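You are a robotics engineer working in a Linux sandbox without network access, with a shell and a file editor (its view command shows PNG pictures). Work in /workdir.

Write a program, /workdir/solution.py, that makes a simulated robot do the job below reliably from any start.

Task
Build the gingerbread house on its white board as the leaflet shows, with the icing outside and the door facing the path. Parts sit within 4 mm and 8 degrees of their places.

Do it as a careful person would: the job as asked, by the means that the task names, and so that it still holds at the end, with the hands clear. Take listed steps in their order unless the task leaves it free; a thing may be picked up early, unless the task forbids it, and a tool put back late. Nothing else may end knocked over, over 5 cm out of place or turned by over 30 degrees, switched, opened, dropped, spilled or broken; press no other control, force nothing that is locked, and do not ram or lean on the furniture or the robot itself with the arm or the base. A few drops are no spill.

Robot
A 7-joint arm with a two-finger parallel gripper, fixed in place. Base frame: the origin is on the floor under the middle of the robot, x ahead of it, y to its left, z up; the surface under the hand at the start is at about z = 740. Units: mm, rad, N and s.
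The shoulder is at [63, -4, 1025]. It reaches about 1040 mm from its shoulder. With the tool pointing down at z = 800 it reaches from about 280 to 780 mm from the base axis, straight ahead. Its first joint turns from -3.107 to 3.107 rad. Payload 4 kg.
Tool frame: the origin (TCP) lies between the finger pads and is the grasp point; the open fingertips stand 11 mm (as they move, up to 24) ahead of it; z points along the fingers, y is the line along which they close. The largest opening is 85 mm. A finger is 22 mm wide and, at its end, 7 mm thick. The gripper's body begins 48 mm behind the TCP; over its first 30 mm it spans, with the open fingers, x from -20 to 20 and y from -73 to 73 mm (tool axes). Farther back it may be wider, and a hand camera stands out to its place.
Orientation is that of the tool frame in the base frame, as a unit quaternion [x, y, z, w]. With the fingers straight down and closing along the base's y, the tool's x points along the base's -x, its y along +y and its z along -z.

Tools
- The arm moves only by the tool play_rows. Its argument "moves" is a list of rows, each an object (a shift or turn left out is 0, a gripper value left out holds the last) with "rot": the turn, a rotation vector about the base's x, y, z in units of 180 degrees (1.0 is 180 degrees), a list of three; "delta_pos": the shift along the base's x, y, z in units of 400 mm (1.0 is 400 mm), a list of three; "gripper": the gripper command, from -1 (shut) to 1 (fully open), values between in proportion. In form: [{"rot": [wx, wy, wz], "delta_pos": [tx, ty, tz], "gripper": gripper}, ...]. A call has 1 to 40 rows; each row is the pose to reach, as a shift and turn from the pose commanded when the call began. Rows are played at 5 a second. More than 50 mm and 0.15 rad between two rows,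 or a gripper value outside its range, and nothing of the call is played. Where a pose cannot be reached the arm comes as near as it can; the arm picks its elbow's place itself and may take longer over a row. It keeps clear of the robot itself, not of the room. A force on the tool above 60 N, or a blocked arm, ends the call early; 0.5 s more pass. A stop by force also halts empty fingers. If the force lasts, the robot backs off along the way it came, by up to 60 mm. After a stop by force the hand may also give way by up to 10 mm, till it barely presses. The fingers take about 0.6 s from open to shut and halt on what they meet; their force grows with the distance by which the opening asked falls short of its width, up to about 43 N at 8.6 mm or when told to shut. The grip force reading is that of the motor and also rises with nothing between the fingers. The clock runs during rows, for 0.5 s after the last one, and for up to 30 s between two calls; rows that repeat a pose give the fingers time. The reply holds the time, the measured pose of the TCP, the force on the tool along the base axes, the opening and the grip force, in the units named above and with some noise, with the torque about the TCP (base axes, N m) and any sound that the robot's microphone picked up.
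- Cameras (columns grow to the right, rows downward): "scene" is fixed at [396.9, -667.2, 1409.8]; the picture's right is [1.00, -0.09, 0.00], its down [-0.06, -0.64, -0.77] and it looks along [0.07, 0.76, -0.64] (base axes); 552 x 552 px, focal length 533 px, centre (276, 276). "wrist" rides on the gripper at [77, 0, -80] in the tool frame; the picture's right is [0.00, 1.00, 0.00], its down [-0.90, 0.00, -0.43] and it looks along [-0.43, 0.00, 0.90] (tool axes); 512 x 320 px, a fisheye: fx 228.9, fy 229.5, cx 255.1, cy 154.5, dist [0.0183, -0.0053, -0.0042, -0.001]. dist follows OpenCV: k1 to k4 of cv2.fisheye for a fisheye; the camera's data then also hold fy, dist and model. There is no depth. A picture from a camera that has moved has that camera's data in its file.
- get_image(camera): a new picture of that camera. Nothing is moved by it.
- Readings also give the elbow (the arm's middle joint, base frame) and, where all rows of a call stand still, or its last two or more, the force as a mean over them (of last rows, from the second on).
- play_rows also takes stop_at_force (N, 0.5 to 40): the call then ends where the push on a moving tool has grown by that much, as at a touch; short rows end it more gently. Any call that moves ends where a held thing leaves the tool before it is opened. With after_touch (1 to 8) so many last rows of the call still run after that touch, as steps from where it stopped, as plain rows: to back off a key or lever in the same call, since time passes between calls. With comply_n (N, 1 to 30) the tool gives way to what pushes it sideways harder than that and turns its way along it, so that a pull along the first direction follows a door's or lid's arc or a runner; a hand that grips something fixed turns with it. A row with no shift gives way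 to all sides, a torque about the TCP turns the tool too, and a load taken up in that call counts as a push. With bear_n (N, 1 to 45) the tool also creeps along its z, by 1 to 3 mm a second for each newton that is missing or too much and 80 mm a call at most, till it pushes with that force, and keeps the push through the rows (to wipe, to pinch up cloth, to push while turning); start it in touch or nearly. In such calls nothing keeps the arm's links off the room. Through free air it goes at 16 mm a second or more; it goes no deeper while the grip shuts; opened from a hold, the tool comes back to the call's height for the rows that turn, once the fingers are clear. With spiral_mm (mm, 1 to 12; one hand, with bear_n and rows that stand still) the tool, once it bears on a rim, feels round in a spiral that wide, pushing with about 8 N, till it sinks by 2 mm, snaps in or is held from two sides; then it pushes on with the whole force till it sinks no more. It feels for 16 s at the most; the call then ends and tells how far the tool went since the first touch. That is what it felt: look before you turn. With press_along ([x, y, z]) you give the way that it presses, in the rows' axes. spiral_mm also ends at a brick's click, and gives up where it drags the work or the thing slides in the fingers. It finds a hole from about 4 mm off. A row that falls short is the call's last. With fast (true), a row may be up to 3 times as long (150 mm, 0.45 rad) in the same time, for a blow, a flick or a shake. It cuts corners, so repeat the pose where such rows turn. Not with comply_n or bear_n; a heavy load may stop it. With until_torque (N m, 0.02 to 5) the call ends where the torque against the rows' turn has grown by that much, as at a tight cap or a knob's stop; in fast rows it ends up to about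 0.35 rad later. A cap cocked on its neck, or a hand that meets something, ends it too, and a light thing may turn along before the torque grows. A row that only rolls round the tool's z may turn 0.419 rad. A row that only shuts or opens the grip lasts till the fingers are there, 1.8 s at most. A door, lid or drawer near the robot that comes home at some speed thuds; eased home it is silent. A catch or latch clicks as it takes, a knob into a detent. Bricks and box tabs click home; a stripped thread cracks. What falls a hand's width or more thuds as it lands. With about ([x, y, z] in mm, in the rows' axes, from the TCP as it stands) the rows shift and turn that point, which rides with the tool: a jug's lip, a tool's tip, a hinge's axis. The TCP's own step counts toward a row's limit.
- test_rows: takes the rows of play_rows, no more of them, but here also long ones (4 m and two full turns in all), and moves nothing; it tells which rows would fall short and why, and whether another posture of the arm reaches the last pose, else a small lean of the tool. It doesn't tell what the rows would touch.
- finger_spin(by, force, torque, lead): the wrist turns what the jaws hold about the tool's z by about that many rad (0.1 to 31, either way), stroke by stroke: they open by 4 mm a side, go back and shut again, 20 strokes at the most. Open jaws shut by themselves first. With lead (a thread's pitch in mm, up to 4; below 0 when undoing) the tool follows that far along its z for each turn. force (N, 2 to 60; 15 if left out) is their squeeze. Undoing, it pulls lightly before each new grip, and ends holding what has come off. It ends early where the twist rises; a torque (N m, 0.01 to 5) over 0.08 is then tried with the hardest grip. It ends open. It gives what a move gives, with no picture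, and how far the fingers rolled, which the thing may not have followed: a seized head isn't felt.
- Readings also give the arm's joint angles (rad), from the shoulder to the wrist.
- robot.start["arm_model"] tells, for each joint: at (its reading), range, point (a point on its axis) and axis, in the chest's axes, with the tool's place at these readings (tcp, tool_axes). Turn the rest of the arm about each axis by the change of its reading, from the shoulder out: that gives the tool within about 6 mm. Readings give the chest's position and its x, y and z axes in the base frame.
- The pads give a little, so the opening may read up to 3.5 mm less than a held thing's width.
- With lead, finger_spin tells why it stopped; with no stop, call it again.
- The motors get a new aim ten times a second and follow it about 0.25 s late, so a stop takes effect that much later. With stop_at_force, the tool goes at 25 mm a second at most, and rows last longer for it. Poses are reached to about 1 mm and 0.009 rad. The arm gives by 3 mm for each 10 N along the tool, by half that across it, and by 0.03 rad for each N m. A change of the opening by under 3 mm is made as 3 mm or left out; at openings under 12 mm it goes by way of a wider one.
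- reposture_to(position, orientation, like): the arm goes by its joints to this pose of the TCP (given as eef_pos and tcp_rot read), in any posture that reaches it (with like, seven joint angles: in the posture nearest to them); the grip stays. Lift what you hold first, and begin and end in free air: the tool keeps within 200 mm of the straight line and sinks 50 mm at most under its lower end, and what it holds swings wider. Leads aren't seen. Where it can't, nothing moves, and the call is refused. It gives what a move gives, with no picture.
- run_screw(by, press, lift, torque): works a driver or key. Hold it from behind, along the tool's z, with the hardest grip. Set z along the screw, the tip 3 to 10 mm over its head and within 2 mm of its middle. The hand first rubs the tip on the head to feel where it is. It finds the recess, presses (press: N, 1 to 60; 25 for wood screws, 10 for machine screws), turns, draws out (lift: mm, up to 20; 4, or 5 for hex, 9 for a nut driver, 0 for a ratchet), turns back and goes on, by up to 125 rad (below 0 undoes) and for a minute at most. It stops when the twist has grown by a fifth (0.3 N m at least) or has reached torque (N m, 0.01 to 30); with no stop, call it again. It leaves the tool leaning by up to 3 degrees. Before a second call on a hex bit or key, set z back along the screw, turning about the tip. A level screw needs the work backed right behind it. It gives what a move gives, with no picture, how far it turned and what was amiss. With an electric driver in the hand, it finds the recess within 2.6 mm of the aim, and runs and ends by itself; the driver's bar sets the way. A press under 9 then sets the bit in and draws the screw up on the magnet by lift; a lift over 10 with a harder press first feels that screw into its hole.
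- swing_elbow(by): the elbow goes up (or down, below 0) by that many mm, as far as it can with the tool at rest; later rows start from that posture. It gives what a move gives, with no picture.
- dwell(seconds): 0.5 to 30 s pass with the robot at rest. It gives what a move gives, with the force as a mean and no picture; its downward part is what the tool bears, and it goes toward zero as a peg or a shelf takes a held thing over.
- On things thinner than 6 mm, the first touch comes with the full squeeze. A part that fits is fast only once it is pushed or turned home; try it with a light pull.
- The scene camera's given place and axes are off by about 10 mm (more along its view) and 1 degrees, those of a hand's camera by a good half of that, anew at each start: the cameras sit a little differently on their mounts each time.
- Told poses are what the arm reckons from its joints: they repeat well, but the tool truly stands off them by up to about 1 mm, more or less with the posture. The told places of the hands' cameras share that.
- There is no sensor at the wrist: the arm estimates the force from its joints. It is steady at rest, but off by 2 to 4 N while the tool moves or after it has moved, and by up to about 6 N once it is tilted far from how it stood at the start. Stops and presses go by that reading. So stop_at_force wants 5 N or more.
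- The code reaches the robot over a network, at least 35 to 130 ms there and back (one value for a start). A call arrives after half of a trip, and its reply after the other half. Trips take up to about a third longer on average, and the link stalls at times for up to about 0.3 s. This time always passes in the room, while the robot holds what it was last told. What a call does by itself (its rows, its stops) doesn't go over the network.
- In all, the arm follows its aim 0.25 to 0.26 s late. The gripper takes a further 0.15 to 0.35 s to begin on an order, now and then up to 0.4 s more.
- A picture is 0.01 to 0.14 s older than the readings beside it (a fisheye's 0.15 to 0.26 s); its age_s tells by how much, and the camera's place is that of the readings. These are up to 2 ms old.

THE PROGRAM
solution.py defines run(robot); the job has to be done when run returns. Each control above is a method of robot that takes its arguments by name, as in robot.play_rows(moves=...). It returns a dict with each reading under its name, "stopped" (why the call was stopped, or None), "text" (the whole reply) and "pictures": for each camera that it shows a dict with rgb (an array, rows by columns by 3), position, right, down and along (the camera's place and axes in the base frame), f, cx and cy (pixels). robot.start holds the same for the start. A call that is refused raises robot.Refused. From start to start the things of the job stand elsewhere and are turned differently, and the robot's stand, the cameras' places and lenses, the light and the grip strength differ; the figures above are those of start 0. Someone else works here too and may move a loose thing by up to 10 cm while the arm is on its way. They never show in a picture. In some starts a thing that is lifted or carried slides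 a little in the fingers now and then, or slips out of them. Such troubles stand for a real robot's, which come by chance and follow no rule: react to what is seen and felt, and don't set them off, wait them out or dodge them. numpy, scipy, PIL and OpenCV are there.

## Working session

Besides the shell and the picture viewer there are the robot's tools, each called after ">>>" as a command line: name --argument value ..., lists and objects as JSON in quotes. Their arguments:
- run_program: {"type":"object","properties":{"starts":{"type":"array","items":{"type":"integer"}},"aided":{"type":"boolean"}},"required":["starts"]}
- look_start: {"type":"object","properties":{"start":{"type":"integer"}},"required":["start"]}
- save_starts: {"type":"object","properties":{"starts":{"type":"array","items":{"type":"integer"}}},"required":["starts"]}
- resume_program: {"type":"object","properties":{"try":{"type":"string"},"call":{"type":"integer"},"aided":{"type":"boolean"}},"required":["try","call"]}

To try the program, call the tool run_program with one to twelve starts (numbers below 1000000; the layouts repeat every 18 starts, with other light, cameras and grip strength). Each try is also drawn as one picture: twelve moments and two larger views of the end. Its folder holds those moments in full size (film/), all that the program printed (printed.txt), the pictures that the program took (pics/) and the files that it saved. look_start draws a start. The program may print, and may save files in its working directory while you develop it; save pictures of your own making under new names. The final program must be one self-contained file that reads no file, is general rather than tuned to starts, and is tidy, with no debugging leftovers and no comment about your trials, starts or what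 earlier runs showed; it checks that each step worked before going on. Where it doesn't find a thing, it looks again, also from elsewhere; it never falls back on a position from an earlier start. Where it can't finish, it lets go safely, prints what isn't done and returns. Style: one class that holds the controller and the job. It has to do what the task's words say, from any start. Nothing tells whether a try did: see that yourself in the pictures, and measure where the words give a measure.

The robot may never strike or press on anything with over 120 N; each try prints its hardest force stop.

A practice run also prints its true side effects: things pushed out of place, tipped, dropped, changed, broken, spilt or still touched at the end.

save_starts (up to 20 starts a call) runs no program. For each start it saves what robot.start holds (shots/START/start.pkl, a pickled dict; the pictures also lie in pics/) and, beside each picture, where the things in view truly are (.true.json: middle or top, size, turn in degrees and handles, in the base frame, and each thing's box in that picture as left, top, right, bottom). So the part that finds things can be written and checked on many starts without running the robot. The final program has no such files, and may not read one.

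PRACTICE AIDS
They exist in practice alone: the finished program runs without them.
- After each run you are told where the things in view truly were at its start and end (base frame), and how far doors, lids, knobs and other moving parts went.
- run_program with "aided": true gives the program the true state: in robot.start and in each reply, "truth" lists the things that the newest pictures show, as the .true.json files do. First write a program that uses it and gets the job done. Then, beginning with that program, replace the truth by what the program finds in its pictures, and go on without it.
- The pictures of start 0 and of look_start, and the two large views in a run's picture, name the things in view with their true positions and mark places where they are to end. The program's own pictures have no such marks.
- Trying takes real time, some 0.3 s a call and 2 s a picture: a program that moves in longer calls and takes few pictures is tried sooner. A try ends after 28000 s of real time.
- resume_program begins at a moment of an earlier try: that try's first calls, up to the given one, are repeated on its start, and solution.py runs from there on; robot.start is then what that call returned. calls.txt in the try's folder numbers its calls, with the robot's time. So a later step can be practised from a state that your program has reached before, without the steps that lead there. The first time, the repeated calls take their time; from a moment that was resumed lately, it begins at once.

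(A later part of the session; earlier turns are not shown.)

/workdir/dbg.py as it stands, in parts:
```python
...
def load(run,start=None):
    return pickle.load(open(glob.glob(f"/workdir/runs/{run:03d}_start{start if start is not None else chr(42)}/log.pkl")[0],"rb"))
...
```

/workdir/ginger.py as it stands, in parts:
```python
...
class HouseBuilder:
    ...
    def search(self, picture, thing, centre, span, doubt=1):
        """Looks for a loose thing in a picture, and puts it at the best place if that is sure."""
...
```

View /workdir/v/a.png

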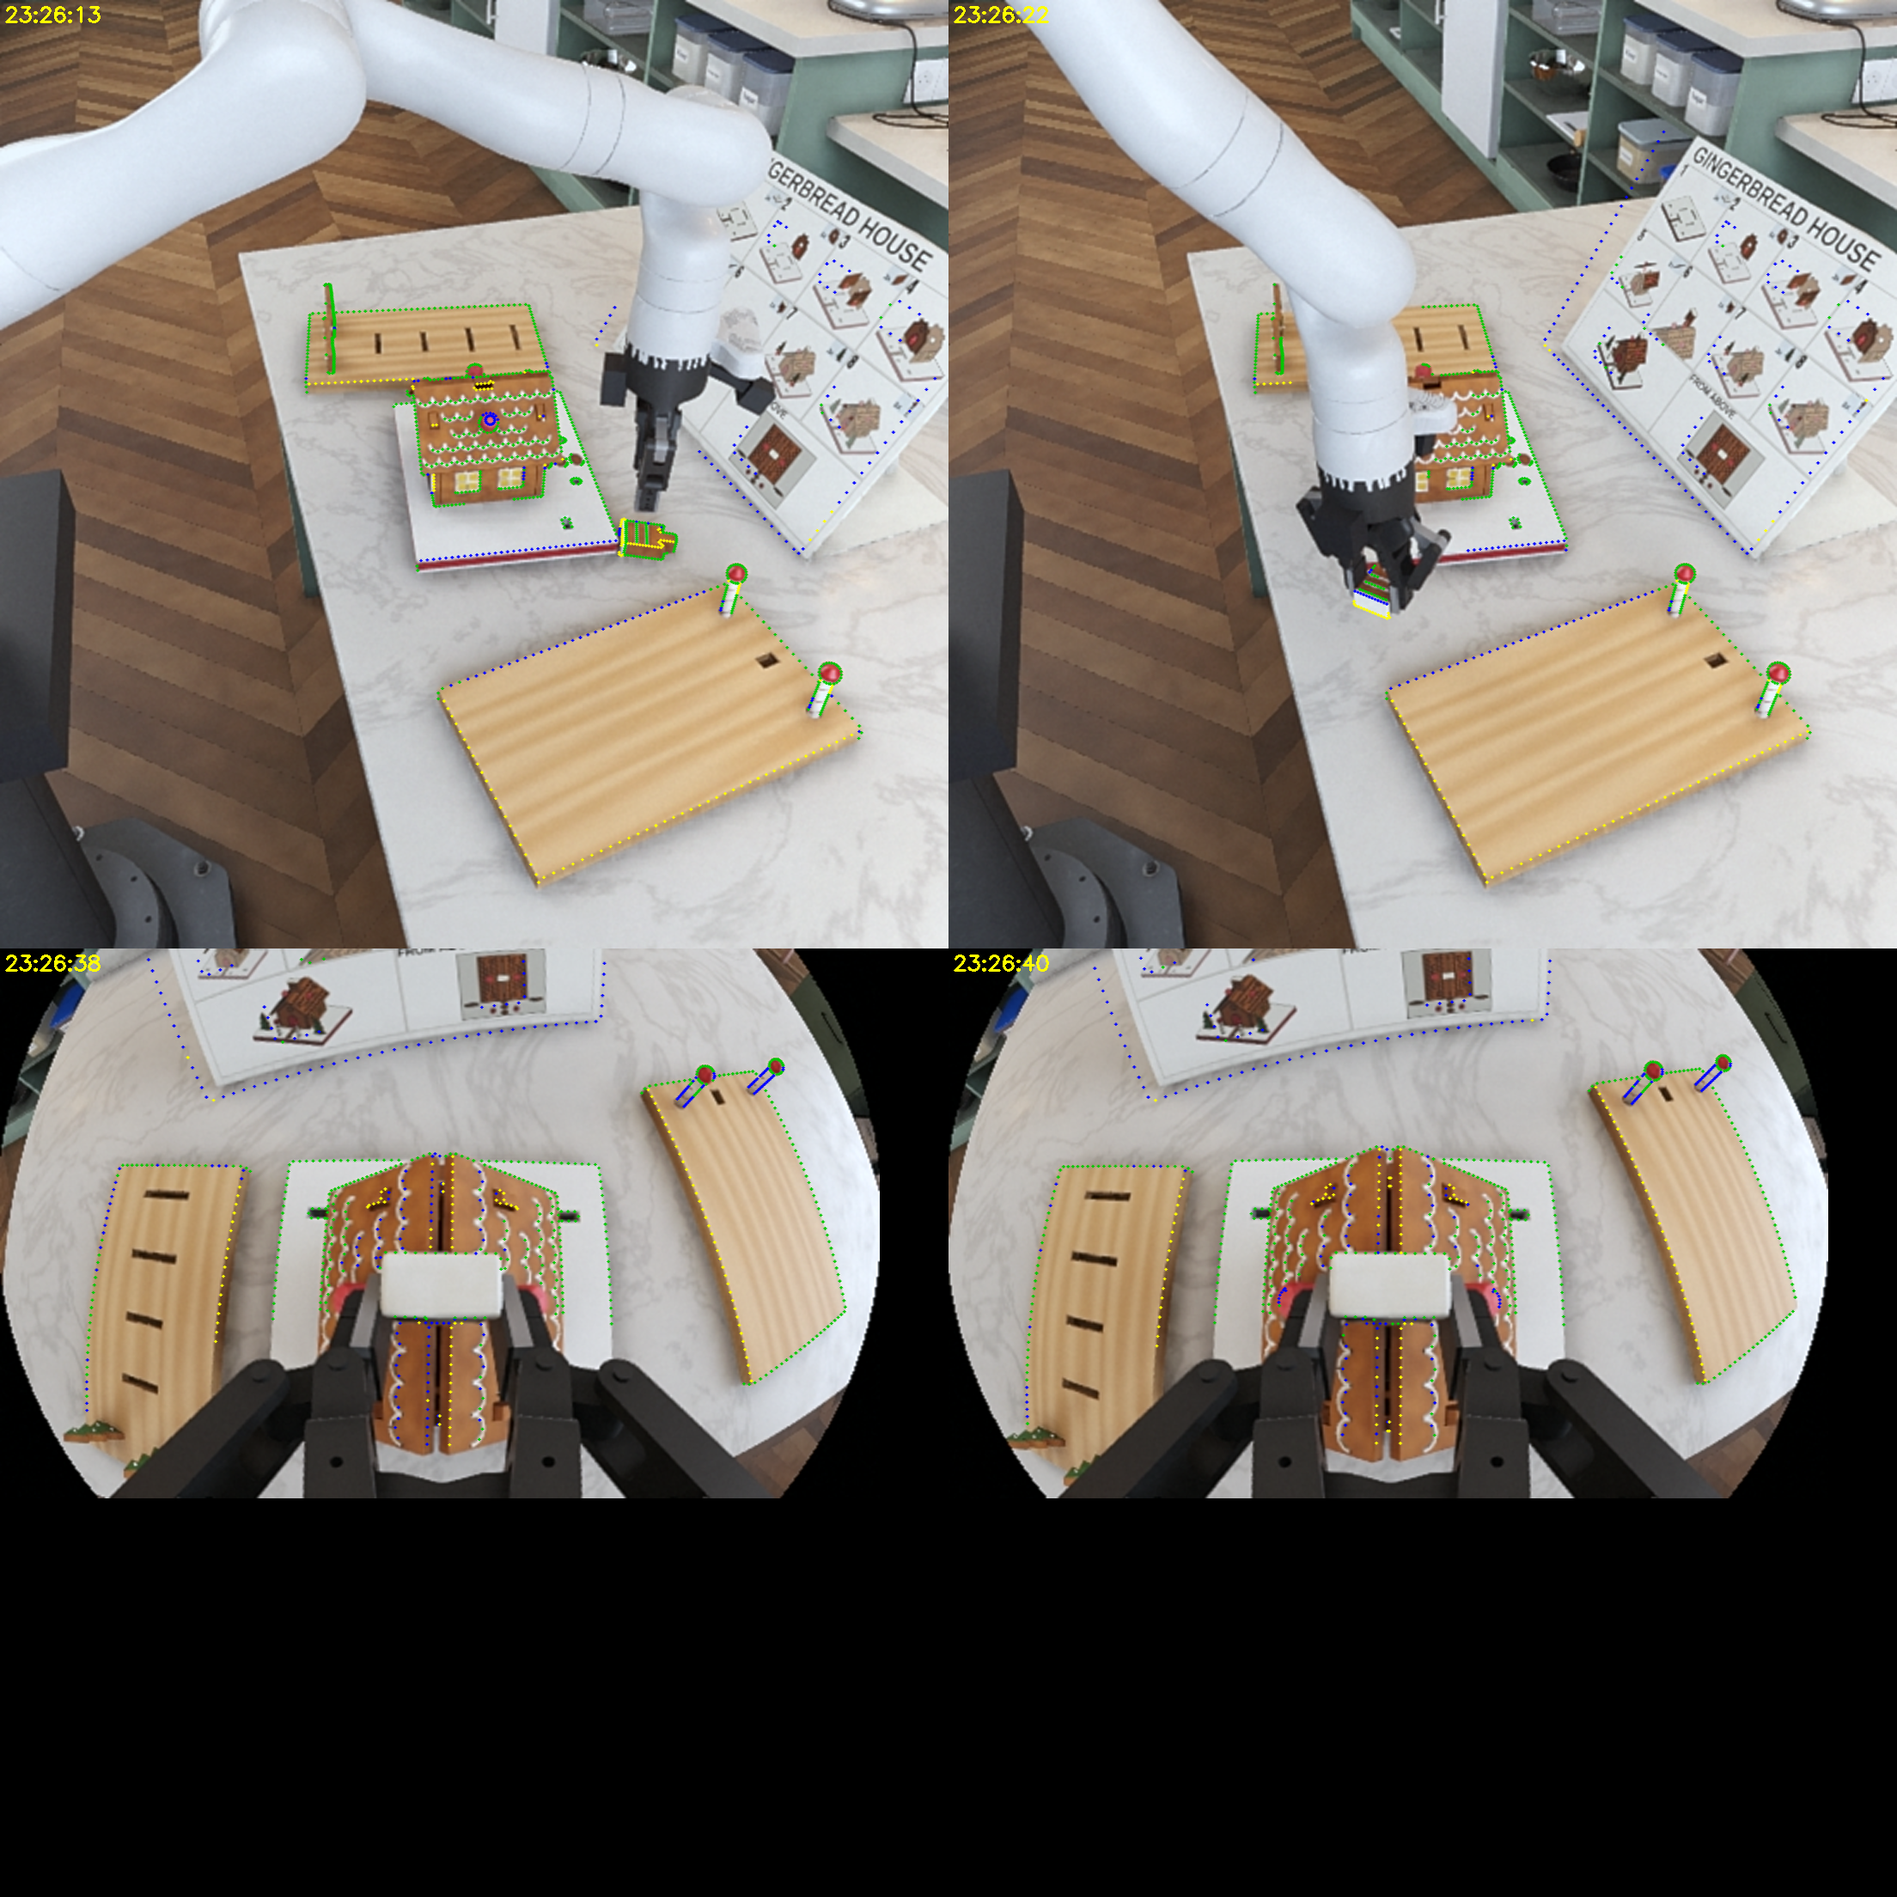

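```bash
cd /workdir; sed -n '27,135p' runs/023_start26/dev.txt | grep -v "side\|track" | cut -c1-170
```

```text
   carry chimney 72.26 [   0.    -16.09   40.78 -180.     87.24  -90.  ] [ 519.3 -100.7  749.1  -90.     0.   135. ]
#10 c213 t=391 approach wrist real=108 q=[-0.2  1.  -0.2  0.7  0.2  1.5 -0.4]
#12 c216 t=394 approach wrist real=111 q=[-0.2  1.1 -0.3  0.8  0.3  1.3 -0.4]
#14 c220 t=399 reach wrist real=116 q=[-0.2  1.1 -0.2  0.9  0.3  1.2 -0.5]
   gripped chimney 35.10 24.60 [ 0.65  0.07 -1.42 -0.77 -2.16 -0.16]
#16 c223 t=402 grip wrist real=120 q=[-0.2  1.1 -0.2  0.9  0.3  1.2 -0.5]
     TRUTH chimney [731.0, -78.0, 749.0] 66.0 89 mine-true [-0.8  0.6 -0.2]
#17 c225 t=403 take wrist real=122 q=[-0.2  1.1 -0.2  0.8  0.3  1.2 -0.4]
     TRUTH chimney [731.0, -78.0, 777.0] 66.0 88 mine-true [-0.6  0.  -0.4]
   choose chimney [0.86] False [-0.11  0.36  0.09  0.71  0.45 -0.42]
#19 c228 t=409 approach wrist real=129 q=[-0.7  0.6 -0.6  1.7  0.4  0.9  0.7]
     TRUTH chimney [500.0, -121.0, 888.0] 135.0 90 mine-true [-0.3  0.8  0.2]
   choose chimney [0.83] False [-0.04  0.02  0.09  0.38  0.07 -0.37]
#21 c231 t=412 approach wrist real=134 q=[-0.7  0.7 -0.5  1.9  0.5  0.7  0.6]
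     TRUTH chimney [501.0, -121.0, 797.0] 135.0 91 mine-true [-0.6  0.6  0.8]
   choose chimney [0.83] False [-0.04 -0.22 -0.12  0.56  0.05 -0.25]
#23 c235 t=416 put wrist real=138 q=[-0.6  0.7 -0.5  1.9  0.5  0.6  0.6]
     TRUTH chimney [500.0, -120.0, 777.0] 135.0 91 mine-true [-0.1 -0.3  0.1]
   choose chimney [0.83] False [-0.04 -0.33 -0.19  0.5   0.1  -0.26]
   entry chimney [ -0.19 -27.97   0.22   0.16   0.17   0.04]
   relax [ 2.2 -1.9  4.9] [-0.28 -0.48  2.49 -0.01 -0.24 -0.17]
   sunk chimney [-0.34 -1.72 -0.22 -0.29  0.16 -0.12] [ 1.6 -1.5  1.4]
#25 c242 t=427 release wrist real=149 q=[-0.7  0.6 -0.6  1.8  0.5  0.7  0.7]
   carry chimney 97.92 [  0.   -17.14  48.48 180.   -44.11  90.  ] [599.21  67.37 854.02  -0.02  -0.11  81.7 ]
#27 c247 t=443 approach wrist real=159 q=[-1.1  0.8 -0.4  2.  -1.   0.6 -0.7]
#29 c251 t=449 reach wrist real=164 q=[-1.1  1.  -0.5  2.  -1.   0.5 -0.5]
   gripped chimney 34.40 24.80 [ 0.69 -0.05 -0.2   0.44 -2.55  0.44]
#31 c254 t=452 grip wrist real=167 q=[-1.1  1.  -0.5  2.  -1.   0.5 -0.6]
     TRUTH chimney [500.0, -120.0, 749.0] 134.0 89 mine-true [ 0.7  2.3 -0.9]
#32 c256 t=453 take wrist real=169 q=[-1.1  0.9 -0.4  2.  -1.   0.5 -0.6]
     TRUTH chimney [501.0, -120.0, 777.0] 134.0 89 mine-true [ 0.5  2.7 -1.6]
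   choose chimney [0.75] False [ 0.39  0.31 -0.61  0.37  0.24  0.13]
#34 c260 t=466 approach wrist real=185 q=[ 0.3  0.3  0.   2.1  1.1  0.3 -1.4]
     TRUTH chimney [599.0, 67.0, 962.0] -99.0 3 mine-true [ 0.  -0.6 -2.6]
   choose chimney [0.87] False [-0.89 -2.28  2.82 -2.89  0.57 -0.47]
#36 c263 t=469 approach wrist real=189 q=[ 0.4  0.3  0.2  2.1  1.5  0.2 -1.9]
     TRUTH chimney [598.0, 66.0, 932.0] -98.0 2 mine-true [ 0.3  0.3 -0.5]
   choose chimney [0.83] False [-0.17 -2.45  2.93 -3.06 -0.58 -0.38]
#38 c267 t=473 put wrist real=195 q=[ 0.4  0.4  0.1  2.2  1.8  0.2 -2.1]
     TRUTH chimney [598.0, 66.0, 910.0] -98.0 3 mine-true [0.8 0.  0.7]
   choose chimney [0.85] False [-1.07 -0.56  3.28 -0.8   0.69 -0.65]
   entry chimney [ 0.36  0.51 27.   -0.67  0.56  0.38]
   short stopped in row 10: the force on the tool changed by as much as was asked; the commanded pose now lies on the row's line, as far along as the tool got [ 2.3 -0.3 
#40 c271 t=478 sink wrist real=202 q=[ 0.3  0.4  0.1  2.2  2.   0.3 -2.3]
     TRUTH chimney [598.0, 67.0, 902.0] -98.0 2 mine-true [ 0.1 -0.6 -0.5]
   choose chimney [0.89] False [-0.46 -2.19  2.88 -2.77  0.15 -0.57]
   sunk chimney [-0.04  0.35 18.52  0.21  0.17 -0.32] [ 2.3 -0.3 -1. ]
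   relax [ 2.  -0.2  6.1] [-3.06  1.09  3.02 -0.01 -0.22  0.3 ]
   short stopped in row 6: the force on the tool changed by as much as was asked; the commanded pose now lies on the row's line, as far along as the tool got [ 2.  -0.3  
#42 c276 t=486 sink wrist real=220 q=[ 0.3  0.4  0.1  2.2  1.9  0.3 -2.3]
     TRUTH chimney [597.0, 67.0, 901.0] -98.0 3 mine-true [ 0.9 -0.2  0.1]
   choose chimney [0.88] False [-0.22 -0.3   2.81 -0.58 -0.19 -0.53]
   sunk chimney [-0.24  0.64 18.31  0.1  -0.42  0.36] [ 2.  -0.3  0.2]
   relax [1.5 2.5 7.8] [-3.39  1.72  3.05 -0.57 -0.21  0.07]
   short stopped in row 6: the force on the tool changed by as much as was asked; the commanded pose now lies on the row's line, as far along as the tool got [3.2 0.5 0.5
#44 c281 t=494 sink wrist real=238 q=[ 0.3  0.4  0.   2.2  2.   0.3 -2.3]
     TRUTH chimney [597.0, 67.0, 901.0] -98.0 4 mine-true [ 1.2 -0.1 -0.1]
   choose chimney [0.87] False [-0.4  -3.17  2.75 -3.83 -0.01 -0.56]
   sunk chimney [-0.38  1.55 18.2   0.07  0.08  0.28] [3.2 0.5 0.5]
#46 c285 t=498 approach wrist real=244 q=[ 0.4  0.3  0.2  2.1  1.6  0.2 -1.9]
     TRUTH chimney [595.0, 66.0, 932.0] -98.0 4 mine-true [ 1.   0.2 -0. ]
   choose chimney [0.83] False [-0.05 -3.95  2.83 -4.7  -0.8  -0.52]
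#48 c289 t=502 put wrist real=249 q=[ 0.4  0.4  0.1  2.2  1.9  0.2 -2.2]
     TRUTH chimney [596.0, 67.0, 909.0] -98.0 4 mine-true [ 1.1 -0.3  1.1]
   choose chimney [0.83] False [-0.41 -2.56  3.   -3.1   0.05 -0.58]
   entry chimney [-0.3   0.21 26.69 -0.48  0.65 -0.2 ]
   short stopped in row 11: the force on the tool changed by as much as was asked; the commanded pose now lies on the row's line, as far along as the tool got [ 0.1 -0.5 
#50 c293 t=507 sink wrist real=257 q=[ 0.3  0.4  0.   2.2  2.   0.3 -2.4]
     TRUTH chimney [595.0, 67.0, 901.0] -98.0 3 mine-true [ 1.4 -0.1  0.4]
   choose chimney [0.86] False [-0.38 -3.15  2.87 -3.81 -0.   -0.46]
   sunk chimney [-0.34 -0.58 18.63  0.77  0.24  0.41] [ 0.1 -0.5 -0.3]
   relax [0.9 1.3 6. ] [-3.09  1.03  3.09 -0.03  0.07 -0.  ]
   short stopped in row 6: the force on the tool changed by as much as was asked; the commanded pose now lies on the row's line, as far along as the tool got [ 0.5  0.4 -
#52 c298 t=515 sink wrist real=274 q=[ 0.3  0.4  0.   2.2  1.9  0.3 -2.3]
```

```bash
cd /workdir; sed -n '767,900p' runs/023_start26/dev.txt | grep -v "side" | cut -c1-170
```

```text
   carry stick 14.34 [ -2.57  -4.44  75.6  180.   -20.    60.  ] [ 754.37 -190.16  746.87    0.02    0.07  -82.58]
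#257 c737 t=1182 approach wrist real=1214 q=[-0.5  1.  -0.3  0.6  0.3  1.2 -0.1]
   track tray 0.69 0.82 [-1.52  1.91  0.46  0.07  0.01 -0.87]
#258 c739 t=1184 approach wrist real=1217 q=[-0.5  1.1 -0.3  0.8  0.3  0.9 -0.1]
     TRUTH tray [639.0, -268.0, 748.0] -82.0 0 mine-true [0.9 4.  1.2]
   track tray 0.93 0.85 [ 2.59 -0.27  1.87  0.14 -0.02  0.9 ]
   choose stick [0.74] False [-0.01 -0.03 -0.    0.34 -0.1  -0.  ]
#259 c742 t=1188 reach wrist real=1220 q=[-0.5  1.1 -0.3  0.9  0.3  0.9 -0.1]
   track tray 0.92 0.82 [ 1.06 -0.05  0.17  0.01 -0.03  0.34]
   gripped stick 16.40 6.20 [-0.77 -0.06 -0.21 -0.03  0.19  0.61]
#260 c744 t=1190 grip wrist real=1222 q=[-0.5  1.1 -0.3  0.9  0.3  0.9 -0.1]
     TRUTH stick [771.0, -310.0, 781.0] -82.0 1 mine-true [0.5 0.1 3.8]
#261 c746 t=1192 take wrist real=1225 q=[-0.5  1.1 -0.3  0.8  0.3  0.9 -0.1]
     TRUTH stick [771.0, -310.0, 810.0] -82.0 1 mine-true [0.3 0.  3.2]
   choose stick [0.73] False [-0.38 -0.77 -1.   -0.54  0.28 -0.  ]
#263 c749 t=1196 approach wrist real=1231 q=[-0.4  0.8 -0.3  0.9  0.3  1.2 -0.3]
     TRUTH stick [755.0, -192.0, 965.0] -73.0 0 mine-true [0.3 0.  3.8]
   track tray 0.79 0.90 [-3.23 -0.3  -0.3  -0.01  0.    0.66]
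   choose stick [0.63] False [-0.69 -1.2  -0.48 -0.63  0.39  0.  ]
#265 c752 t=1199 approach wrist real=1236 q=[-0.4  0.9 -0.3  1.2  0.4  0.8 -0.4]
     TRUTH stick [754.0, -186.0, 815.0] -73.0 0 mine-true [-0.1 -0.7  4.6]
     TRUTH tray [639.0, -268.0, 748.0] -82.0 0 mine-true [0.3 3.5 2.9]
   track tray 0.95 0.88 [ 0.48  0.25 -0.43 -0.04  0.   -0.65]
   choose stick [0.73] False [-0.52 -1.32 -1.04 -0.53  0.17  0.  ]
#267 c756 t=1202 put wrist real=1242 q=[-0.4  0.9 -0.3  1.2  0.4  0.7 -0.4]
     TRUTH stick [755.0, -188.0, 792.0] -73.0 1 mine-true [ 0.2 -0.4  5.2]
   track tray 0.92 0.88 [ 0.25 -0.14 -0.39 -0.03  0.    0.01]
   choose stick [0.76] False [-0.52 -1.39 -1.61 -0.37  0.01  0.  ]
   entry stick [-0.64  0.34 13.57  0.26  0.27 -0.  ]
   relax [-0.8 -1.7  6.3] [-4.3  -0.32  5.34  0.08 -0.61 -0.07]
#269 c761 t=1208 sink wrist real=1250 q=[-0.4  0.9 -0.2  1.2  0.4  0.7 -0.4]
     TRUTH stick [756.0, -189.0, 792.0] -69.0 2 mine-true [ 1.4 -1.2 -1.9]
   track tray 0.94 0.87 [ 0.1   0.1   0.12 -0.02 -0.    0.02]
   choose stick [0.51 0.51 0.47 0.16 0.16 0.26] False [-2.45 -2.26 -2.09  1.04  0.47 -0.  ]
   sunk stick [ 1.54  2.36  9.75  0.82 -0.68 -0.11] [-0.6 -1.7  0.2]
   sunk stick [ 0.41  0.03 -1.32  0.18 -0.12 -0.06] [ 0.  -1.1  0.1]
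#271 c767 t=1218 release wrist real=1263 q=[-0.4  0.9 -0.3  1.1  0.4  0.8 -0.4]
   track tray 0.82 0.84 [ 0.78 -0.17 -0.95  0.06  0.15 -0.03]
   choose stick [0.8] False [ 0.01 -0.04 -0.15  0.57  0.41 -0.  ]
   present stick 0.87 0.84 [ 0.02 -0.03  0.01  0.42  0.45 -0.  ]
   carry stick 25.49 [  -2.26   -1.3    76.27  180.     10.   -150.  ] [700.14  88.52 750.46  -0.29  -0.42  81.92]
#273 c772 t=1234 approach wrist real=1275 q=[-0.4  1.1 -0.7  0.6  0.8  1.4  2.2]
   track tray 0.94 0.82 [ 0.68 -0.45 -1.42 -0.07 -0.07  0.09]
#274 c774 t=1235 approach wrist real=1277 q=[-0.4  1.2 -0.7  0.7  0.8  1.3  2.2]
   track tray 0.93 0.79 [ 0.05  0.17 -0.45 -0.05 -0.04 -0.01]
   choose stick [0.71] False [ 0.14 -0.26  0.03 -0.28 -0.27  0.  ]
#275 c777 t=1239 reach wrist real=1280 q=[-0.4  1.2 -0.7  0.7  0.8  1.3  2.2]
   track tray 0.86 0.74 [-1.15  0.02  1.23 -0.04 -0.01 -0.39]
   gripped stick 16.00 5.80 [ 0.09 -0.43  0.34 -0.58 -0.04 -0.13]
#276 c779 t=1241 grip wrist real=1283 q=[-0.4  1.2 -0.7  0.7  0.8  1.3  2.1]
     TRUTH stick [755.0, -191.0, 781.0] -69.0 1 mine-true [0.2 0.7 0.7]
#277 c781 t=1243 take wrist real=1286 q=[-0.4  1.2 -0.7  0.7  0.8  1.3  2.2]
     TRUTH stick [755.0, -190.0, 809.0] -68.0 1 mine-true [0.2 0.7 0.6]
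   choose stick [0.78] False [-0.46 -0.45 -0.32 -0.65  0.63  0.  ]
#279 c785 t=1254 approach wrist real=1299 q=[ 0.   1.  -0.6  0.3  0.5  1.9 -0.4]
     TRUTH stick [705.0, 88.0, 969.0] 156.0 8 mine-true [-0.9  0.4  2. ]
   track board 0.87 0.74 [ 1.3  -0.22  1.61  0.09  0.06 -0.42]
   choose stick [0.82] False [-1.64 -0.27 -1.06  0.01  0.69  0.  ]
#281 c788 t=1258 approach wrist real=1306 q=[ 0.   1.2 -0.6  0.4  0.5  1.7 -0.4]
     TRUTH stick [701.0, 89.0, 821.0] 156.0 0 mine-true [-0.6 -0.2  0.1]
   track board 0.70 0.77 [ 0.21  0.14 -0.88  0.16  0.19  0.03]
   choose stick [0.57 0.57 0.12 0.1  0.2  0.33] False [-0.74  0.22 -0.81  0.63 -0.29 -0.  ]
#283 c792 t=1263 put wrist real=1314 q=[ 0.   1.2 -0.6  0.5  0.5  1.6 -0.4]
     TRUTH stick [701.0, 89.0, 799.0] 156.0 1 mine-true [-0.9  0.3  0.9]
   choose tree [0.54 0.54 0.26] False [ 1.1  -0.89 -0.1   1.37 -0.26  0.13]
   track board 0.69 0.70 [-0.79  0.29 -0.19  0.08  0.02  0.32]
   choose stick [0.73] False [-1.43 -0.   -1.52  0.07  0.99  0.  ]
   entry stick [ 0.05 -0.54 14.33 -0.28  0.31  0.04]
   sunk stick [-0.48 -0.2   0.26 -0.07 -0.02  0.04] [-0.8 -2.1  3. ]
#285 c798 t=1272 release wrist real=1326 q=[ 0.   1.2 -0.6  0.4  0.5  1.7 -0.4]
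   choose stick [0.5  0.47 0.15 0.22 0.17 0.12 0.13 0.09] False [-0.07  0.02 -0.02 -0.42 -0.76 -0.  ]
   track board 0.67 0.78 [ 0.64 -0.22  0.47  0.14  0.1  -0.41]
   choose window gable [nan] False [-0.07  0.5   0.03 -0.19 -0.03  0.25]
   choose door gable [0.66] False [-0.76  0.62 -0.15 -0.78 -0.14 -0.36]
   choose wall [nan] False [0. 0. 0. 0. 0. 0.]
   choose wall [nan] False [-0.36 -0.32 -0.12  0.48 -0.07  0.05]
   choose tree [0.66] False [ 0.36 -0.76 -0.15  0.01  0.1   0.19]
   choose tree [0.64] False [-0.62 -0.88 -0.28 -0.02  0.07 -0.55]
   choose roof [0.74] False [ 0.59  0.32  0.12  0.29 -0.34  0.76]
   choose roof [0.71] False [-0.46 -0.47 -0.2   0.   -0.19 -0.07]
   choose chimney [0.82] False [-0.3  -0.17  0.11  0.77 -0.01 -0.18]
   choose stick [0.7] False [-0.01 -0.06  0.25 -0.03 -0.47 -0.  ]
   choose stick [0.6  0.6  0.42 0.39 0.17 0.33 0.6  0.42] False [-0.06 -0.01  0.08 -0.25 -0.78  0.  ]
   present stick 0.65 0.91 [-0.07  0.02 -0.02 -0.42 -0.76 -0.  ]
#287 c801 t=1278 inspect wrist real=1335 q=[-0.1  1.  -0.6  0.7  0.5  1.6 -0.8]
   track board 0.89 0.77 [-0.32 -0.35  0.55 -0.19 -0.28  0.21]
   choose window gable [nan] False [-0.08  0.46  0.04 -0.38 -0.02  0.21]
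   inspect window gable nan
   choose door gable [0.74] False [ 0.05  0.76 -0.17  0.87  0.01  0.25]
   inspect door gable 0.72
   choose wall [nan] False [0. 0. 0. 0. 0. 0.]
   inspect wall nan
   choose wall [nan] False [-0.46 -0.28 -0.11  0.39 -0.07  0.03]
   inspect wall 0.78
   choose tree [nan] False [ 0.33 -0.52 -0.04  0.54 -0.    0.06]
   inspect tree 0.66
   choose tree [nan] False [ 0.04 -0.64 -0.29  0.03  0.09 -0.53]
   inspect tree 0.69
   choose roof [0.67] False [ 0.71 -0.07 -0.01  0.76 -0.24  0.62]
   inspect roof 0.67
   choose roof [0.84] False [-0.6  -0.26  0.18  0.37 -0.02 -0.37]
   inspect roof 0.79
   choose chimney [0.85] False [ 0.13 -0.55  0.16  0.04 -0.33 -0.4 ]
   inspect chimney 0.73
   choose stick [0.83] False [-0.15 -0.08  0.12  0.07 -0.11  0.  ]
   inspect stick 0.80
   choose stick [0.87] False [-0.07 -0.09  0.02 -0.17 -0.56 -0.  ]
   inspect stick 0.81
The house is built.
#289 c803 t=1278 run scene real=1340 q=[-0.1  1.  -0.6  0.7  0.5  1.6 -0.8]
```

```bash
cd /workdir; python - <<'E'
import re,glob,numpy as np
from collections import defaultdict
n=defaultdict(lambda:[0,0])
for f in sorted(glob.glob('runs/022_*/dev.txt')):
    tl=[]
    for l in open(f):
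        w=l.split()
        if w and w[0]=='sunk':
            v=[float(x) for x in re.search(r'\[(.*?)\]',l)[1].split()]
            k=l.split('[')[0][8:].strip(); n[k][0]+=1; n[k][1]+=v[2]>2.5
            if v[2]>2.5: print(f[5:16],l.strip()[:100])
        if w and w[0]=='carry':
            v=[float(x) for x in re.findall(r'\[(.*?)\]',l)[1].split()]
            if w[1] in('tree','stick','chimney'): tl.append((w[1][0],round(v[2]-{'tree':760,'stick':750,'chimney':854.7}[w[1]],1),round(float(np.hypot(v[3],v[4])),1)))
    print(f[5:16],tl)
print(dict(n))
E
```

```text
Traceback (most recent call last):
  File "<stdin>", line 13, in <module>
IndexError: list index out of range
```

```bash
cd /workdir; grep -m3 "carry" runs/022_start19/dev.txt; python - <<'E'
import re,glob,numpy as np
from collections import defaultdict
from dbg import *
n=defaultdict(lambda:[0,0])
for f in sorted(glob.glob('runs/022_*/dev.txt')):
    for l in open(f):
        w=l.split()
        if w and w[0]=='sunk':
            v=[float(x) for x in re.search(r'\[(.*?)\]',l)[1].split()]
            k=l.split('[')[0][8:].strip(); n[k][0]+=1; n[k][1]+=v[2]>2.5
            if v[2]>2.5: print(f[5:16],l.strip()[:100])
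    L=pickle.load(open(f.replace('dev.txt','log.pkl'),'rb'))
    out=[]
    for k,h in enumerate((760,756,756)):
        T=np.array([e['state'][0][k][1] for e in L[8:] if e['state'][0][k][1] is not None])
        out.append('z %.1f..%.1f tilt %.1f'%((T[:,2,3]-h).min(),(T[:,2,3]-h).max(),np.degrees(np.arccos(T[:,2,2].clip(-1,1))).max()))
    print(f[5:16],out)
print(dict(n))
E
```

```text
   carry window gable 27.05 [  4.1   -0.   101.28 180.    20.    -0.  ]
   carry wall 1.67 [ -0.   0.  62. 180.   0. 180.]
   carry wall 28.95 [ 35.08  -0.    68.82 180.    10.    -0.  ]
022_start19 sunk tree [ 0.11 -0.48  2.89  0.27  0.03  0.06] [0.2 0.  6.3]
022_start19 sunk tree [ 0.03 -0.72  2.58 -0.04  0.16 -0.07] [-1.8 -2.4 14.6]
022_start19 ['z -2.0..1.3 tilt 0.6', 'z -0.8..1.3 tilt 0.4', 'z 0.2..2.0 tilt 0.2']
022_start20 sunk wall [-0.3  -0.13  5.57  0.44 -0.84 -0.04] [-2.   0.8  2. ]
022_start20 sunk wall [-2.43 -0.03  3.63  0.3   0.02 -0.22] [-12.5  -1.5  13.5]
022_start20 sunk door gable [-0.72  0.52  3.59  0.21  0.49  0.03] [-1.   0.6  8. ]
022_start20 sunk door gable [-0.13  1.15  3.27  0.2  -0.43  0.11] [-3.1  1.  19.2]
022_start20 sunk tree [-0.48  0.59  2.73 -0.28 -0.04 -0.13] [-1.4  1.4  9.5]
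022_start20 ['z -1.4..1.1 tilt 0.6', 'z -1.8..0.5 tilt 0.3', 'z -0.1..2.8 tilt 0.3']
022_start21 sunk wall [-0.07  0.39  7.5   0.01 -0.28  0.31] [ 0.3  1.5 -0.2]
022_start21 ['z -1.1..0.8 tilt 0.6', 'z -1.5..0.5 tilt 0.3', 'z -0.6..2.1 tilt 0.2']
022_start23 ['z -1.0..0.5 tilt 0.4', 'z -1.1..0.3 tilt 0.3', 'z -0.2..0.9 tilt 0.2']
022_start25 sunk window gable [-0.59  0.1   6.76  0.33  0.26 -0.12] [ 0.7 -4.8  0.4]
022_start25 sunk window gable [ 0.08  0.12  7.03 -0.15  0.54 -0.  ] [ 2.4 -4.1 -0.4]
022_start25 sunk window gable [ 0.87  0.1   7.52  0.03 -0.58  0.06] [ 1.6 -2.   1.6]
022_start25 sunk window gable [-0.19 -0.08  7.28  0.14 -0.06 -0.36] [ 0.4 -3.8  0.1]
022_start25 sunk window gable [0.09 0.16 6.85 0.02 0.57 0.08] [ 2.7 -3.5 -0.8]
022_start25 sunk window gable [ 1.17  0.35  7.16 -0.07 -0.82  0.09] [ 1.6 -2.2  1. ]
022_start25 sunk window gable [-1.    0.1   7.77  0.3   0.3  -0.02] [-1.2 -2.3  0.9]
022_start25 sunk window gable [ 0.33  0.13  8.08 -0.12 -0.21  0.04] [ 0.7 -2.7  0.8]
022_start25 sunk window gable [-0.14  0.12  6.69  0.2   0.7  -0.03] [ 0.5 -3.1  0. ]
022_start25 sunk window gable [ 0.36 -0.04  7.41  0.06  0.05 -0.17] [-1.3 -2.8  1.4]
022_start25 sunk window gable [ 0.03  0.2   7.67  0.21 -0.43 -0.05] [-2.8 -4.5  1.3]
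022_start25 sunk window gable [-0.19 -0.16  6.66  0.33  0.2   0.02] [ 1.5 -3.9  1.4]
022_start25 sunk window gable [-1.45  1.53  5.57  0.17 -0.48  0.22] [ 0.7 -1.1  6.1]
022_start25 sunk window gable [-2.15  1.13  6.01  0.1   1.81 -0.04] [ 0.3  4.2 14.5]
022_start25 ['z -1.1..0.3 tilt 0.9', 'z -1.4..1.5 tilt 0.4', 'z -0.2..1.7 tilt 0.1']
022_start26 ['z -1.1..-0.1 tilt 0.4', 'z -1.4..-0.5 tilt 0.1', 'z -0.6..-0.6 tilt 0.0']
022_start27 sunk wall [-0.07  0.61  3.75  0.17  0.08 -0.04] [-0.9  1.  -0.6]
022_start27 sunk wall [0.35 0.73 3.76 0.17 0.23 0.11] [-3.5  1.9 10.6]
022_start27 sunk wall [0.45 0.77 3.66 0.13 0.01 0.02] [-5.6  1.  22.1]
022_start27 sunk chimney [-0.58  0.1   4.48  0.17 -0.2  -0.22] [-2.5  0.7  7.5]
022_start27 sunk chimney [-0.42  0.43  4.02  0.09 -0.53  0.01] [-5.6  0.9 17.8]
022_start27 sunk chimney [ 1.37  0.56  3.46  0.15 -0.59 -0.21] [-7.3  0.4 24.2]
022_start27 sunk tree [ 0.2   0.11  6.81 -0.28 -0.01 -0.01] [-0.6  0.7 -0.3]
022_start27 sunk stick [ 0.84 -0.18  2.58  0.03 -0.06 -0.18] [-0.8  0.6  6. ]
022_start27 ['z -1.1..2.1 tilt 1.0', 'z -0.9..1.9 tilt 0.5', 'z 0.3..4.4 tilt 0.3']
022_start30 sunk tree [0.22 0.06 7.15 0.31 0.16 0.34] [ 1.  -1.  -1.1]
022_start30 ['z -1.2..1.3 tilt 0.6', 'z -1.3..1.7 tilt 0.6', 'z -0.7..1.8 tilt 0.2']
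022_start31 sunk wall [ 0.09  0.07  9.83  0.36 -1.09 -0.01] [-0.6  0.1  2.1]
022_start31 sunk door gable [ 0.42 -0.01  9.29  0.08  0.61  0.33] [ 0.8 -0.8  1.4]
022_start31 sunk door gable [ 2.17  0.04  5.47 -0.07 -0.78  0.02] [ 1.3 -1.1  0.8]
022_start31 sunk door gable [ 0.72 -0.09  8.58 -0.    0.01  0.19] [ 0.7 -1.1  2.1]
022_start31 sunk door gable [ 1.12  0.08  5.1  -0.08 -0.03 -0.29] [-1.4 -0.8  2.4]
022_start31 sunk door gable [ 1.46 -0.06  4.63 -0.01 -0.25  0.25] [ 0.  -0.8  2.2]
022_start31 sunk door gable [0.6  1.01 8.32 0.35 0.1  0.21] [ 1.4 -0.9  2.5]
022_start31 sunk door gable [ 1.17 -0.07  4.92  0.05  0.01 -0.32] [ 0.5 -0.5  2.3]
022_start31 sunk door gable [ 0.4  -0.18  8.14 -0.1   0.18  0.21] [ 0.6 -0.6  2.1]
022_start31 sunk door gable [ 0.61 -0.12  8.13  0.05  0.24 -0.1 ] [-1.   0.1  2.5]
022_start31 sunk door gable [ 1.21  0.03  4.91  0.05  0.23 -0.22] [ 0.1 -1.2  1.7]
022_start31 sunk door gable [ 1.39  0.51  4.92  0.08 -0.37  0.22] [ 0.9 -1.   3.9]
022_start31 sunk door gable [ 1.45  0.75  4.97  0.13 -0.13 -0.13] [-2.2 -0.1 16.2]
022_start31 sunk tree [ 0.11  0.18  7.16  0.14 -0.26 -0.05] [-0.4 -0.3  1.3]
022_start31 ['z -0.9..1.3 tilt 0.6', 'z -0.8..2.1 tilt 0.5', 'z -0.0..1.6 tilt 0.1']
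022_start32 ['z -1.2..0.8 tilt 0.6', 'z -1.9..0.6 tilt 0.4', 'z -0.7..4.0 tilt 0.3']
022_start36 ['z -1.0..1.8 tilt 0.5', 'z -1.1..1.1 tilt 0.4', 'z -0.2..0.8 tilt 0.1']
022_start37 sunk window gable [-0.01  1.95  7.82  0.7  -0.07 -0.32] [ 1.2 -2.1  1.2]
022_start37 ['z -2.1..1.0 tilt 0.7', 'z -1.5..0.5 tilt 0.3', 'z -0.2..1.7 tilt 0.2']
{'window gable': [28, 15], 'wall': [31, 7], 'door gable': [25, 14], 'roof': [24, 0], 'chimney': [12, 3], 'tree': [26, 6], 'stick': [21, 1]}
```

```bash
cd /workdir; awk '/carry window gable/{c++} c>=1' runs/022_start25/dev.txt | grep -v "side\|choose" | cut -c1-150 | head -90
```

```text
   carry window gable 12.55 [  2.08   0.   101.82 180.   -10.   180.  ]
#6 c16 t=47 approach wrist real=52 q=[ 0.4  1.1 -0.4  0.6  0.2  1.4  1. ]
   track rack 0.66 0.72 [ 0.27  0.68  0.14  0.06  0.02 -0.29]
#7 c19 t=51 reach wrist real=57 q=[ 0.4  1.1 -0.4  0.7  0.2  1.3  1. ]
   track rack 0.67 0.80 [-0.4   0.12  0.24  0.35  0.12  0.16]
   gripped window gable 6.80 21.50 [-0.32  0.15  1.    0.25  0.06  0.23]
#8 c21 t=53 grip wrist real=62 q=[ 0.4  1.1 -0.4  0.7  0.2  1.3  1. ]
     TRUTH window gable [662.0, 362.0, 807.0] -89.0 0 mine-true [-0.4 -1.2 -0.3]
#9 c23 t=55 take wrist real=65 q=[ 0.4  1.1 -0.4  0.6  0.2  1.4  1. ]
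     TRUTH window gable [663.0, 362.0, 834.0] -89.0 0 mine-true [-0.1 -1.2  0.3]
#11 c26 t=62 approach wrist real=77 q=[ 0.4  0.4 -0.   1.5  0.1  1.1 -0.6]
     TRUTH window gable [547.0, 193.0, 930.0] 173.0 0 mine-true [-1.8 -1.7  5.2]
   track board 1.00 0.64 [ 0.18  0.36  0.31 -0.03 -0.01  0.09]
#13 c29 t=65 approach wrist real=83 q=[ 0.4  0.5  0.   1.7  0.1  0.8 -0.7]
     TRUTH window gable [546.0, 195.0, 840.0] 172.0 2 mine-true [-0.6 -2.1  5.9]
   track board 1.00 0.66 [ 0.07 -0.13 -0.14 -0.14  0.07 -0.07]
#15 c33 t=68 put wrist real=89 q=[ 0.4  0.6 -0.   1.7  0.2  0.7 -0.7]
     TRUTH window gable [546.0, 193.0, 818.0] 172.0 1 mine-true [ 0.1 -1.3  5.4]
   track board 1.00 0.64 [ 0.28  0.29 -0.76 -0.07  0.04 -0.04]
   entry window gable [ 0.04  1.01 13.92 -0.28  0.   -0.03]
   short stopped in row 9: the force on the tool changed by as much as was asked; the commanded pose now lies on the row's line, as far along as the t
#17 c37 t=72 sink wrist real=97 q=[ 0.4  0.6 -0.   1.7  0.2  0.7 -0.7]
     TRUTH window gable [547.0, 194.0, 811.0] 172.0 1 mine-true [-0.4 -1.   5.1]
   track board 0.99 0.67 [-0.31 -0.14  0.57 -0.1   0.01  0.03]
   sunk window gable [-0.59  0.1   6.76  0.33  0.26 -0.12] [ 0.7 -4.8  0.4]
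   short stopped in row 6: the force on the tool changed by as much as was asked; the commanded pose now lies on the row's line, as far along as the t
#19 c41 t=78 sink wrist real=107 q=[ 0.4  0.6 -0.   1.7  0.2  0.7 -0.7]
     TRUTH window gable [546.0, 194.0, 811.0] 173.0 0 mine-true [-0.5 -0.9  5.6]
   track board 0.99 0.66 [ 0.19  0.24  0.11 -0.12  0.01  0.  ]
   sunk window gable [ 0.08  0.12  7.03 -0.15  0.54 -0.  ] [ 2.4 -4.1 -0.4]
   short stopped in row 5: the force on the tool changed by as much as was asked; the commanded pose now lies on the row's line, as far along as the t
#21 c45 t=84 sink wrist real=118 q=[ 0.4  0.6 -0.   1.7  0.2  0.7 -0.7]
     TRUTH window gable [546.0, 194.0, 811.0] 173.0 1 mine-true [-0.8 -0.7  5.1]
   track board 0.99 0.65 [-0.15 -0.09 -0.62 -0.07 -0.    0.01]
   sunk window gable [ 0.87  0.1   7.52  0.03 -0.58  0.06] [ 1.6 -2.   1.6]
#23 c49 t=88 approach wrist real=125 q=[ 0.4  0.5 -0.   1.7  0.2  0.8 -0.7]
     TRUTH window gable [546.0, 195.0, 838.0] 172.0 1 mine-true [ 0.2 -1.5  6.2]
   track board 1.00 0.65 [ 0.07 -0.04  0.28 -0.05  0.    0.01]
#25 c53 t=91 put wrist real=131 q=[ 0.4  0.6 -0.   1.7  0.2  0.7 -0.7]
     TRUTH window gable [546.0, 194.0, 817.0] 172.0 1 mine-true [-0.  -1.1  6. ]
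   track board 1.00 0.64 [ 0.    0.14  0.07 -0.01  0.04  0.01]
   entry window gable [ 0.15  0.82 13.7   0.24 -0.08 -0.33]
   short stopped in row 9: the force on the tool changed by as much as was asked; the commanded pose now lies on the row's line, as far along as the t
#27 c57 t=95 sink wrist real=138 q=[ 0.4  0.6 -0.   1.7  0.2  0.7 -0.7]
     TRUTH window gable [546.0, 195.0, 811.0] 172.0 1 mine-true [ 0.6 -1.7  5.6]
   track board 0.99 0.66 [-0.   -0.23 -0.06 -0.03 -0.02 -0.05]
   sunk window gable [-0.19 -0.08  7.28  0.14 -0.06 -0.36] [ 0.4 -3.8  0.1]
   short stopped in row 6: the force on the tool changed by as much as was asked; the commanded pose now lies on the row's line, as far along as the t
#29 c61 t=101 sink wrist real=150 q=[ 0.4  0.6 -0.   1.7  0.2  0.7 -0.7]
     TRUTH window gable [546.0, 194.0, 811.0] 173.0 1 mine-true [-0.2 -0.8  5.2]
   track board 1.00 0.71 [-0.09  0.11 -0.01 -0.01 -0.    0.04]
   sunk window gable [0.09 0.16 6.85 0.02 0.57 0.08] [ 2.7 -3.5 -0.8]
   short stopped in row 6: the force on the tool changed by as much as was asked; the commanded pose now lies on the row's line, as far along as the t
#31 c65 t=107 sink wrist real=161 q=[ 0.4  0.6 -0.   1.7  0.2  0.7 -0.7]
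     TRUTH window gable [546.0, 194.0, 811.0] 173.0 0 mine-true [-0.9 -0.9  5. ]
   track board 1.00 0.68 [ 0.22  0.09  0.08 -0.04 -0.04 -0.01]
   sunk window gable [ 1.17  0.35  7.16 -0.07 -0.82  0.09] [ 1.6 -2.2  1. ]
#33 c69 t=111 approach wrist real=167 q=[ 0.4  0.5 -0.   1.7  0.2  0.8 -0.7]
     TRUTH window gable [547.0, 195.0, 839.0] 172.0 1 mine-true [-0.5 -1.3  5.2]
   track board 1.00 0.71 [-0.11 -0.15 -0.17  0.02  0.03  0.  ]
#35 c73 t=114 put wrist real=173 q=[ 0.4  0.6 -0.   1.7  0.2  0.7 -0.7]
     TRUTH window gable [546.0, 194.0, 818.0] 172.0 1 mine-true [ 0.2 -1.1  5.7]
   track board 0.99 0.62 [ 0.11  0.29  0.1  -0.03  0.04 -0.01]
   entry window gable [ 0.07  0.78 14.51 -0.01 -0.09 -0.05]
   short stopped in row 9: the force on the tool changed by as much as was asked; the commanded pose now lies on the row's line, as far along as the t
#37 c77 t=118 sink wrist real=181 q=[ 0.5  0.6  0.   1.7  0.2  0.7 -0.7]
     TRUTH window gable [547.0, 195.0, 811.0] 173.0 1 mine-true [ 0.3 -1.6  5.4]
   track board 1.00 0.64 [ 0.02 -0.19  0.08 -0.   -0.04 -0.02]
   sunk window gable [-1.    0.1   7.77  0.3   0.3  -0.02] [-1.2 -2.3  0.9]
   short stopped in row 5: the force on the tool changed by as much as was asked; the commanded pose now lies on the row's line, as far along as the t
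#39 c81 t=124 sink wrist real=190 q=[ 0.4  0.6 -0.   1.7  0.2  0.7 -0.7]
     TRUTH window gable [546.0, 194.0, 811.0] 173.0 1 mine-true [-0.1 -0.7  5.6]
   track board 0.99 0.64 [ 0.12  0.09 -0.   -0.   -0.   -0.02]
   sunk window gable [ 0.33  0.13  8.08 -0.12 -0.21  0.04] [ 0.7 -2.7  0.8]
   short stopped in row 7: the force on the tool changed by as much as was asked; the commanded pose now lies on the row's line, as far along as the t
#41 c85 t=130 sink wrist real=201 q=[ 0.4  0.6  0.   1.7  0.2  0.7 -0.7]
     TRUTH window gable [546.0, 195.0, 811.0] 173.0 1 mine-true [ 0.3 -1.7  6.1]
   track board 1.00 0.65 [-0.3  -0.12 -0.03  0.04  0.    0.06]
   sunk window gable [-0.14  0.12  6.69  0.2   0.7  -0.03] [ 0.5 -3.1  0. ]
#43 c89 t=134 approach wrist real=208 q=[ 0.4  0.6 -0.   1.6  0.1  0.8 -0.7]
     TRUTH window gable [546.0, 195.0, 839.0] 173.0 1 mine-true [-0.4 -1.5  4.6]
   track board 1.00 0.64 [-0.09  0.05  0.13  0.03  0.02 -0.02]
#45 c93 t=138 put wrist real=215 q=[ 0.4  0.6  0.   1.7  0.2  0.7 -0.7]
     TRUTH window gable [547.0, 194.0, 818.0] 172.0 1 mine-true [-0.5 -0.9  4.7]
   track board 0.99 0.62 [ 0.24  0.11 -0.09 -0.02 -0.03  0.06]
   entry window gable [-0.38  0.44 13.53  0.06  0.04 -0.13]
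   short stopped in row 8: the force on the tool changed by as much as was asked; the commanded pose now lies on the row's line, as far along as the t
#47 c97 t=141 sink wrist real=222 q=[ 0.4  0.6  0.   1.7  0.2  0.7 -0.7]
     TRUTH window gable [546.0, 195.0, 811.0] 172.0 1 mine-true [-0.2 -1.6  5.1]
   track board 0.99 0.70 [ 0.14 -0.2  -0.14 -0.02  0.03 -0.08]
```

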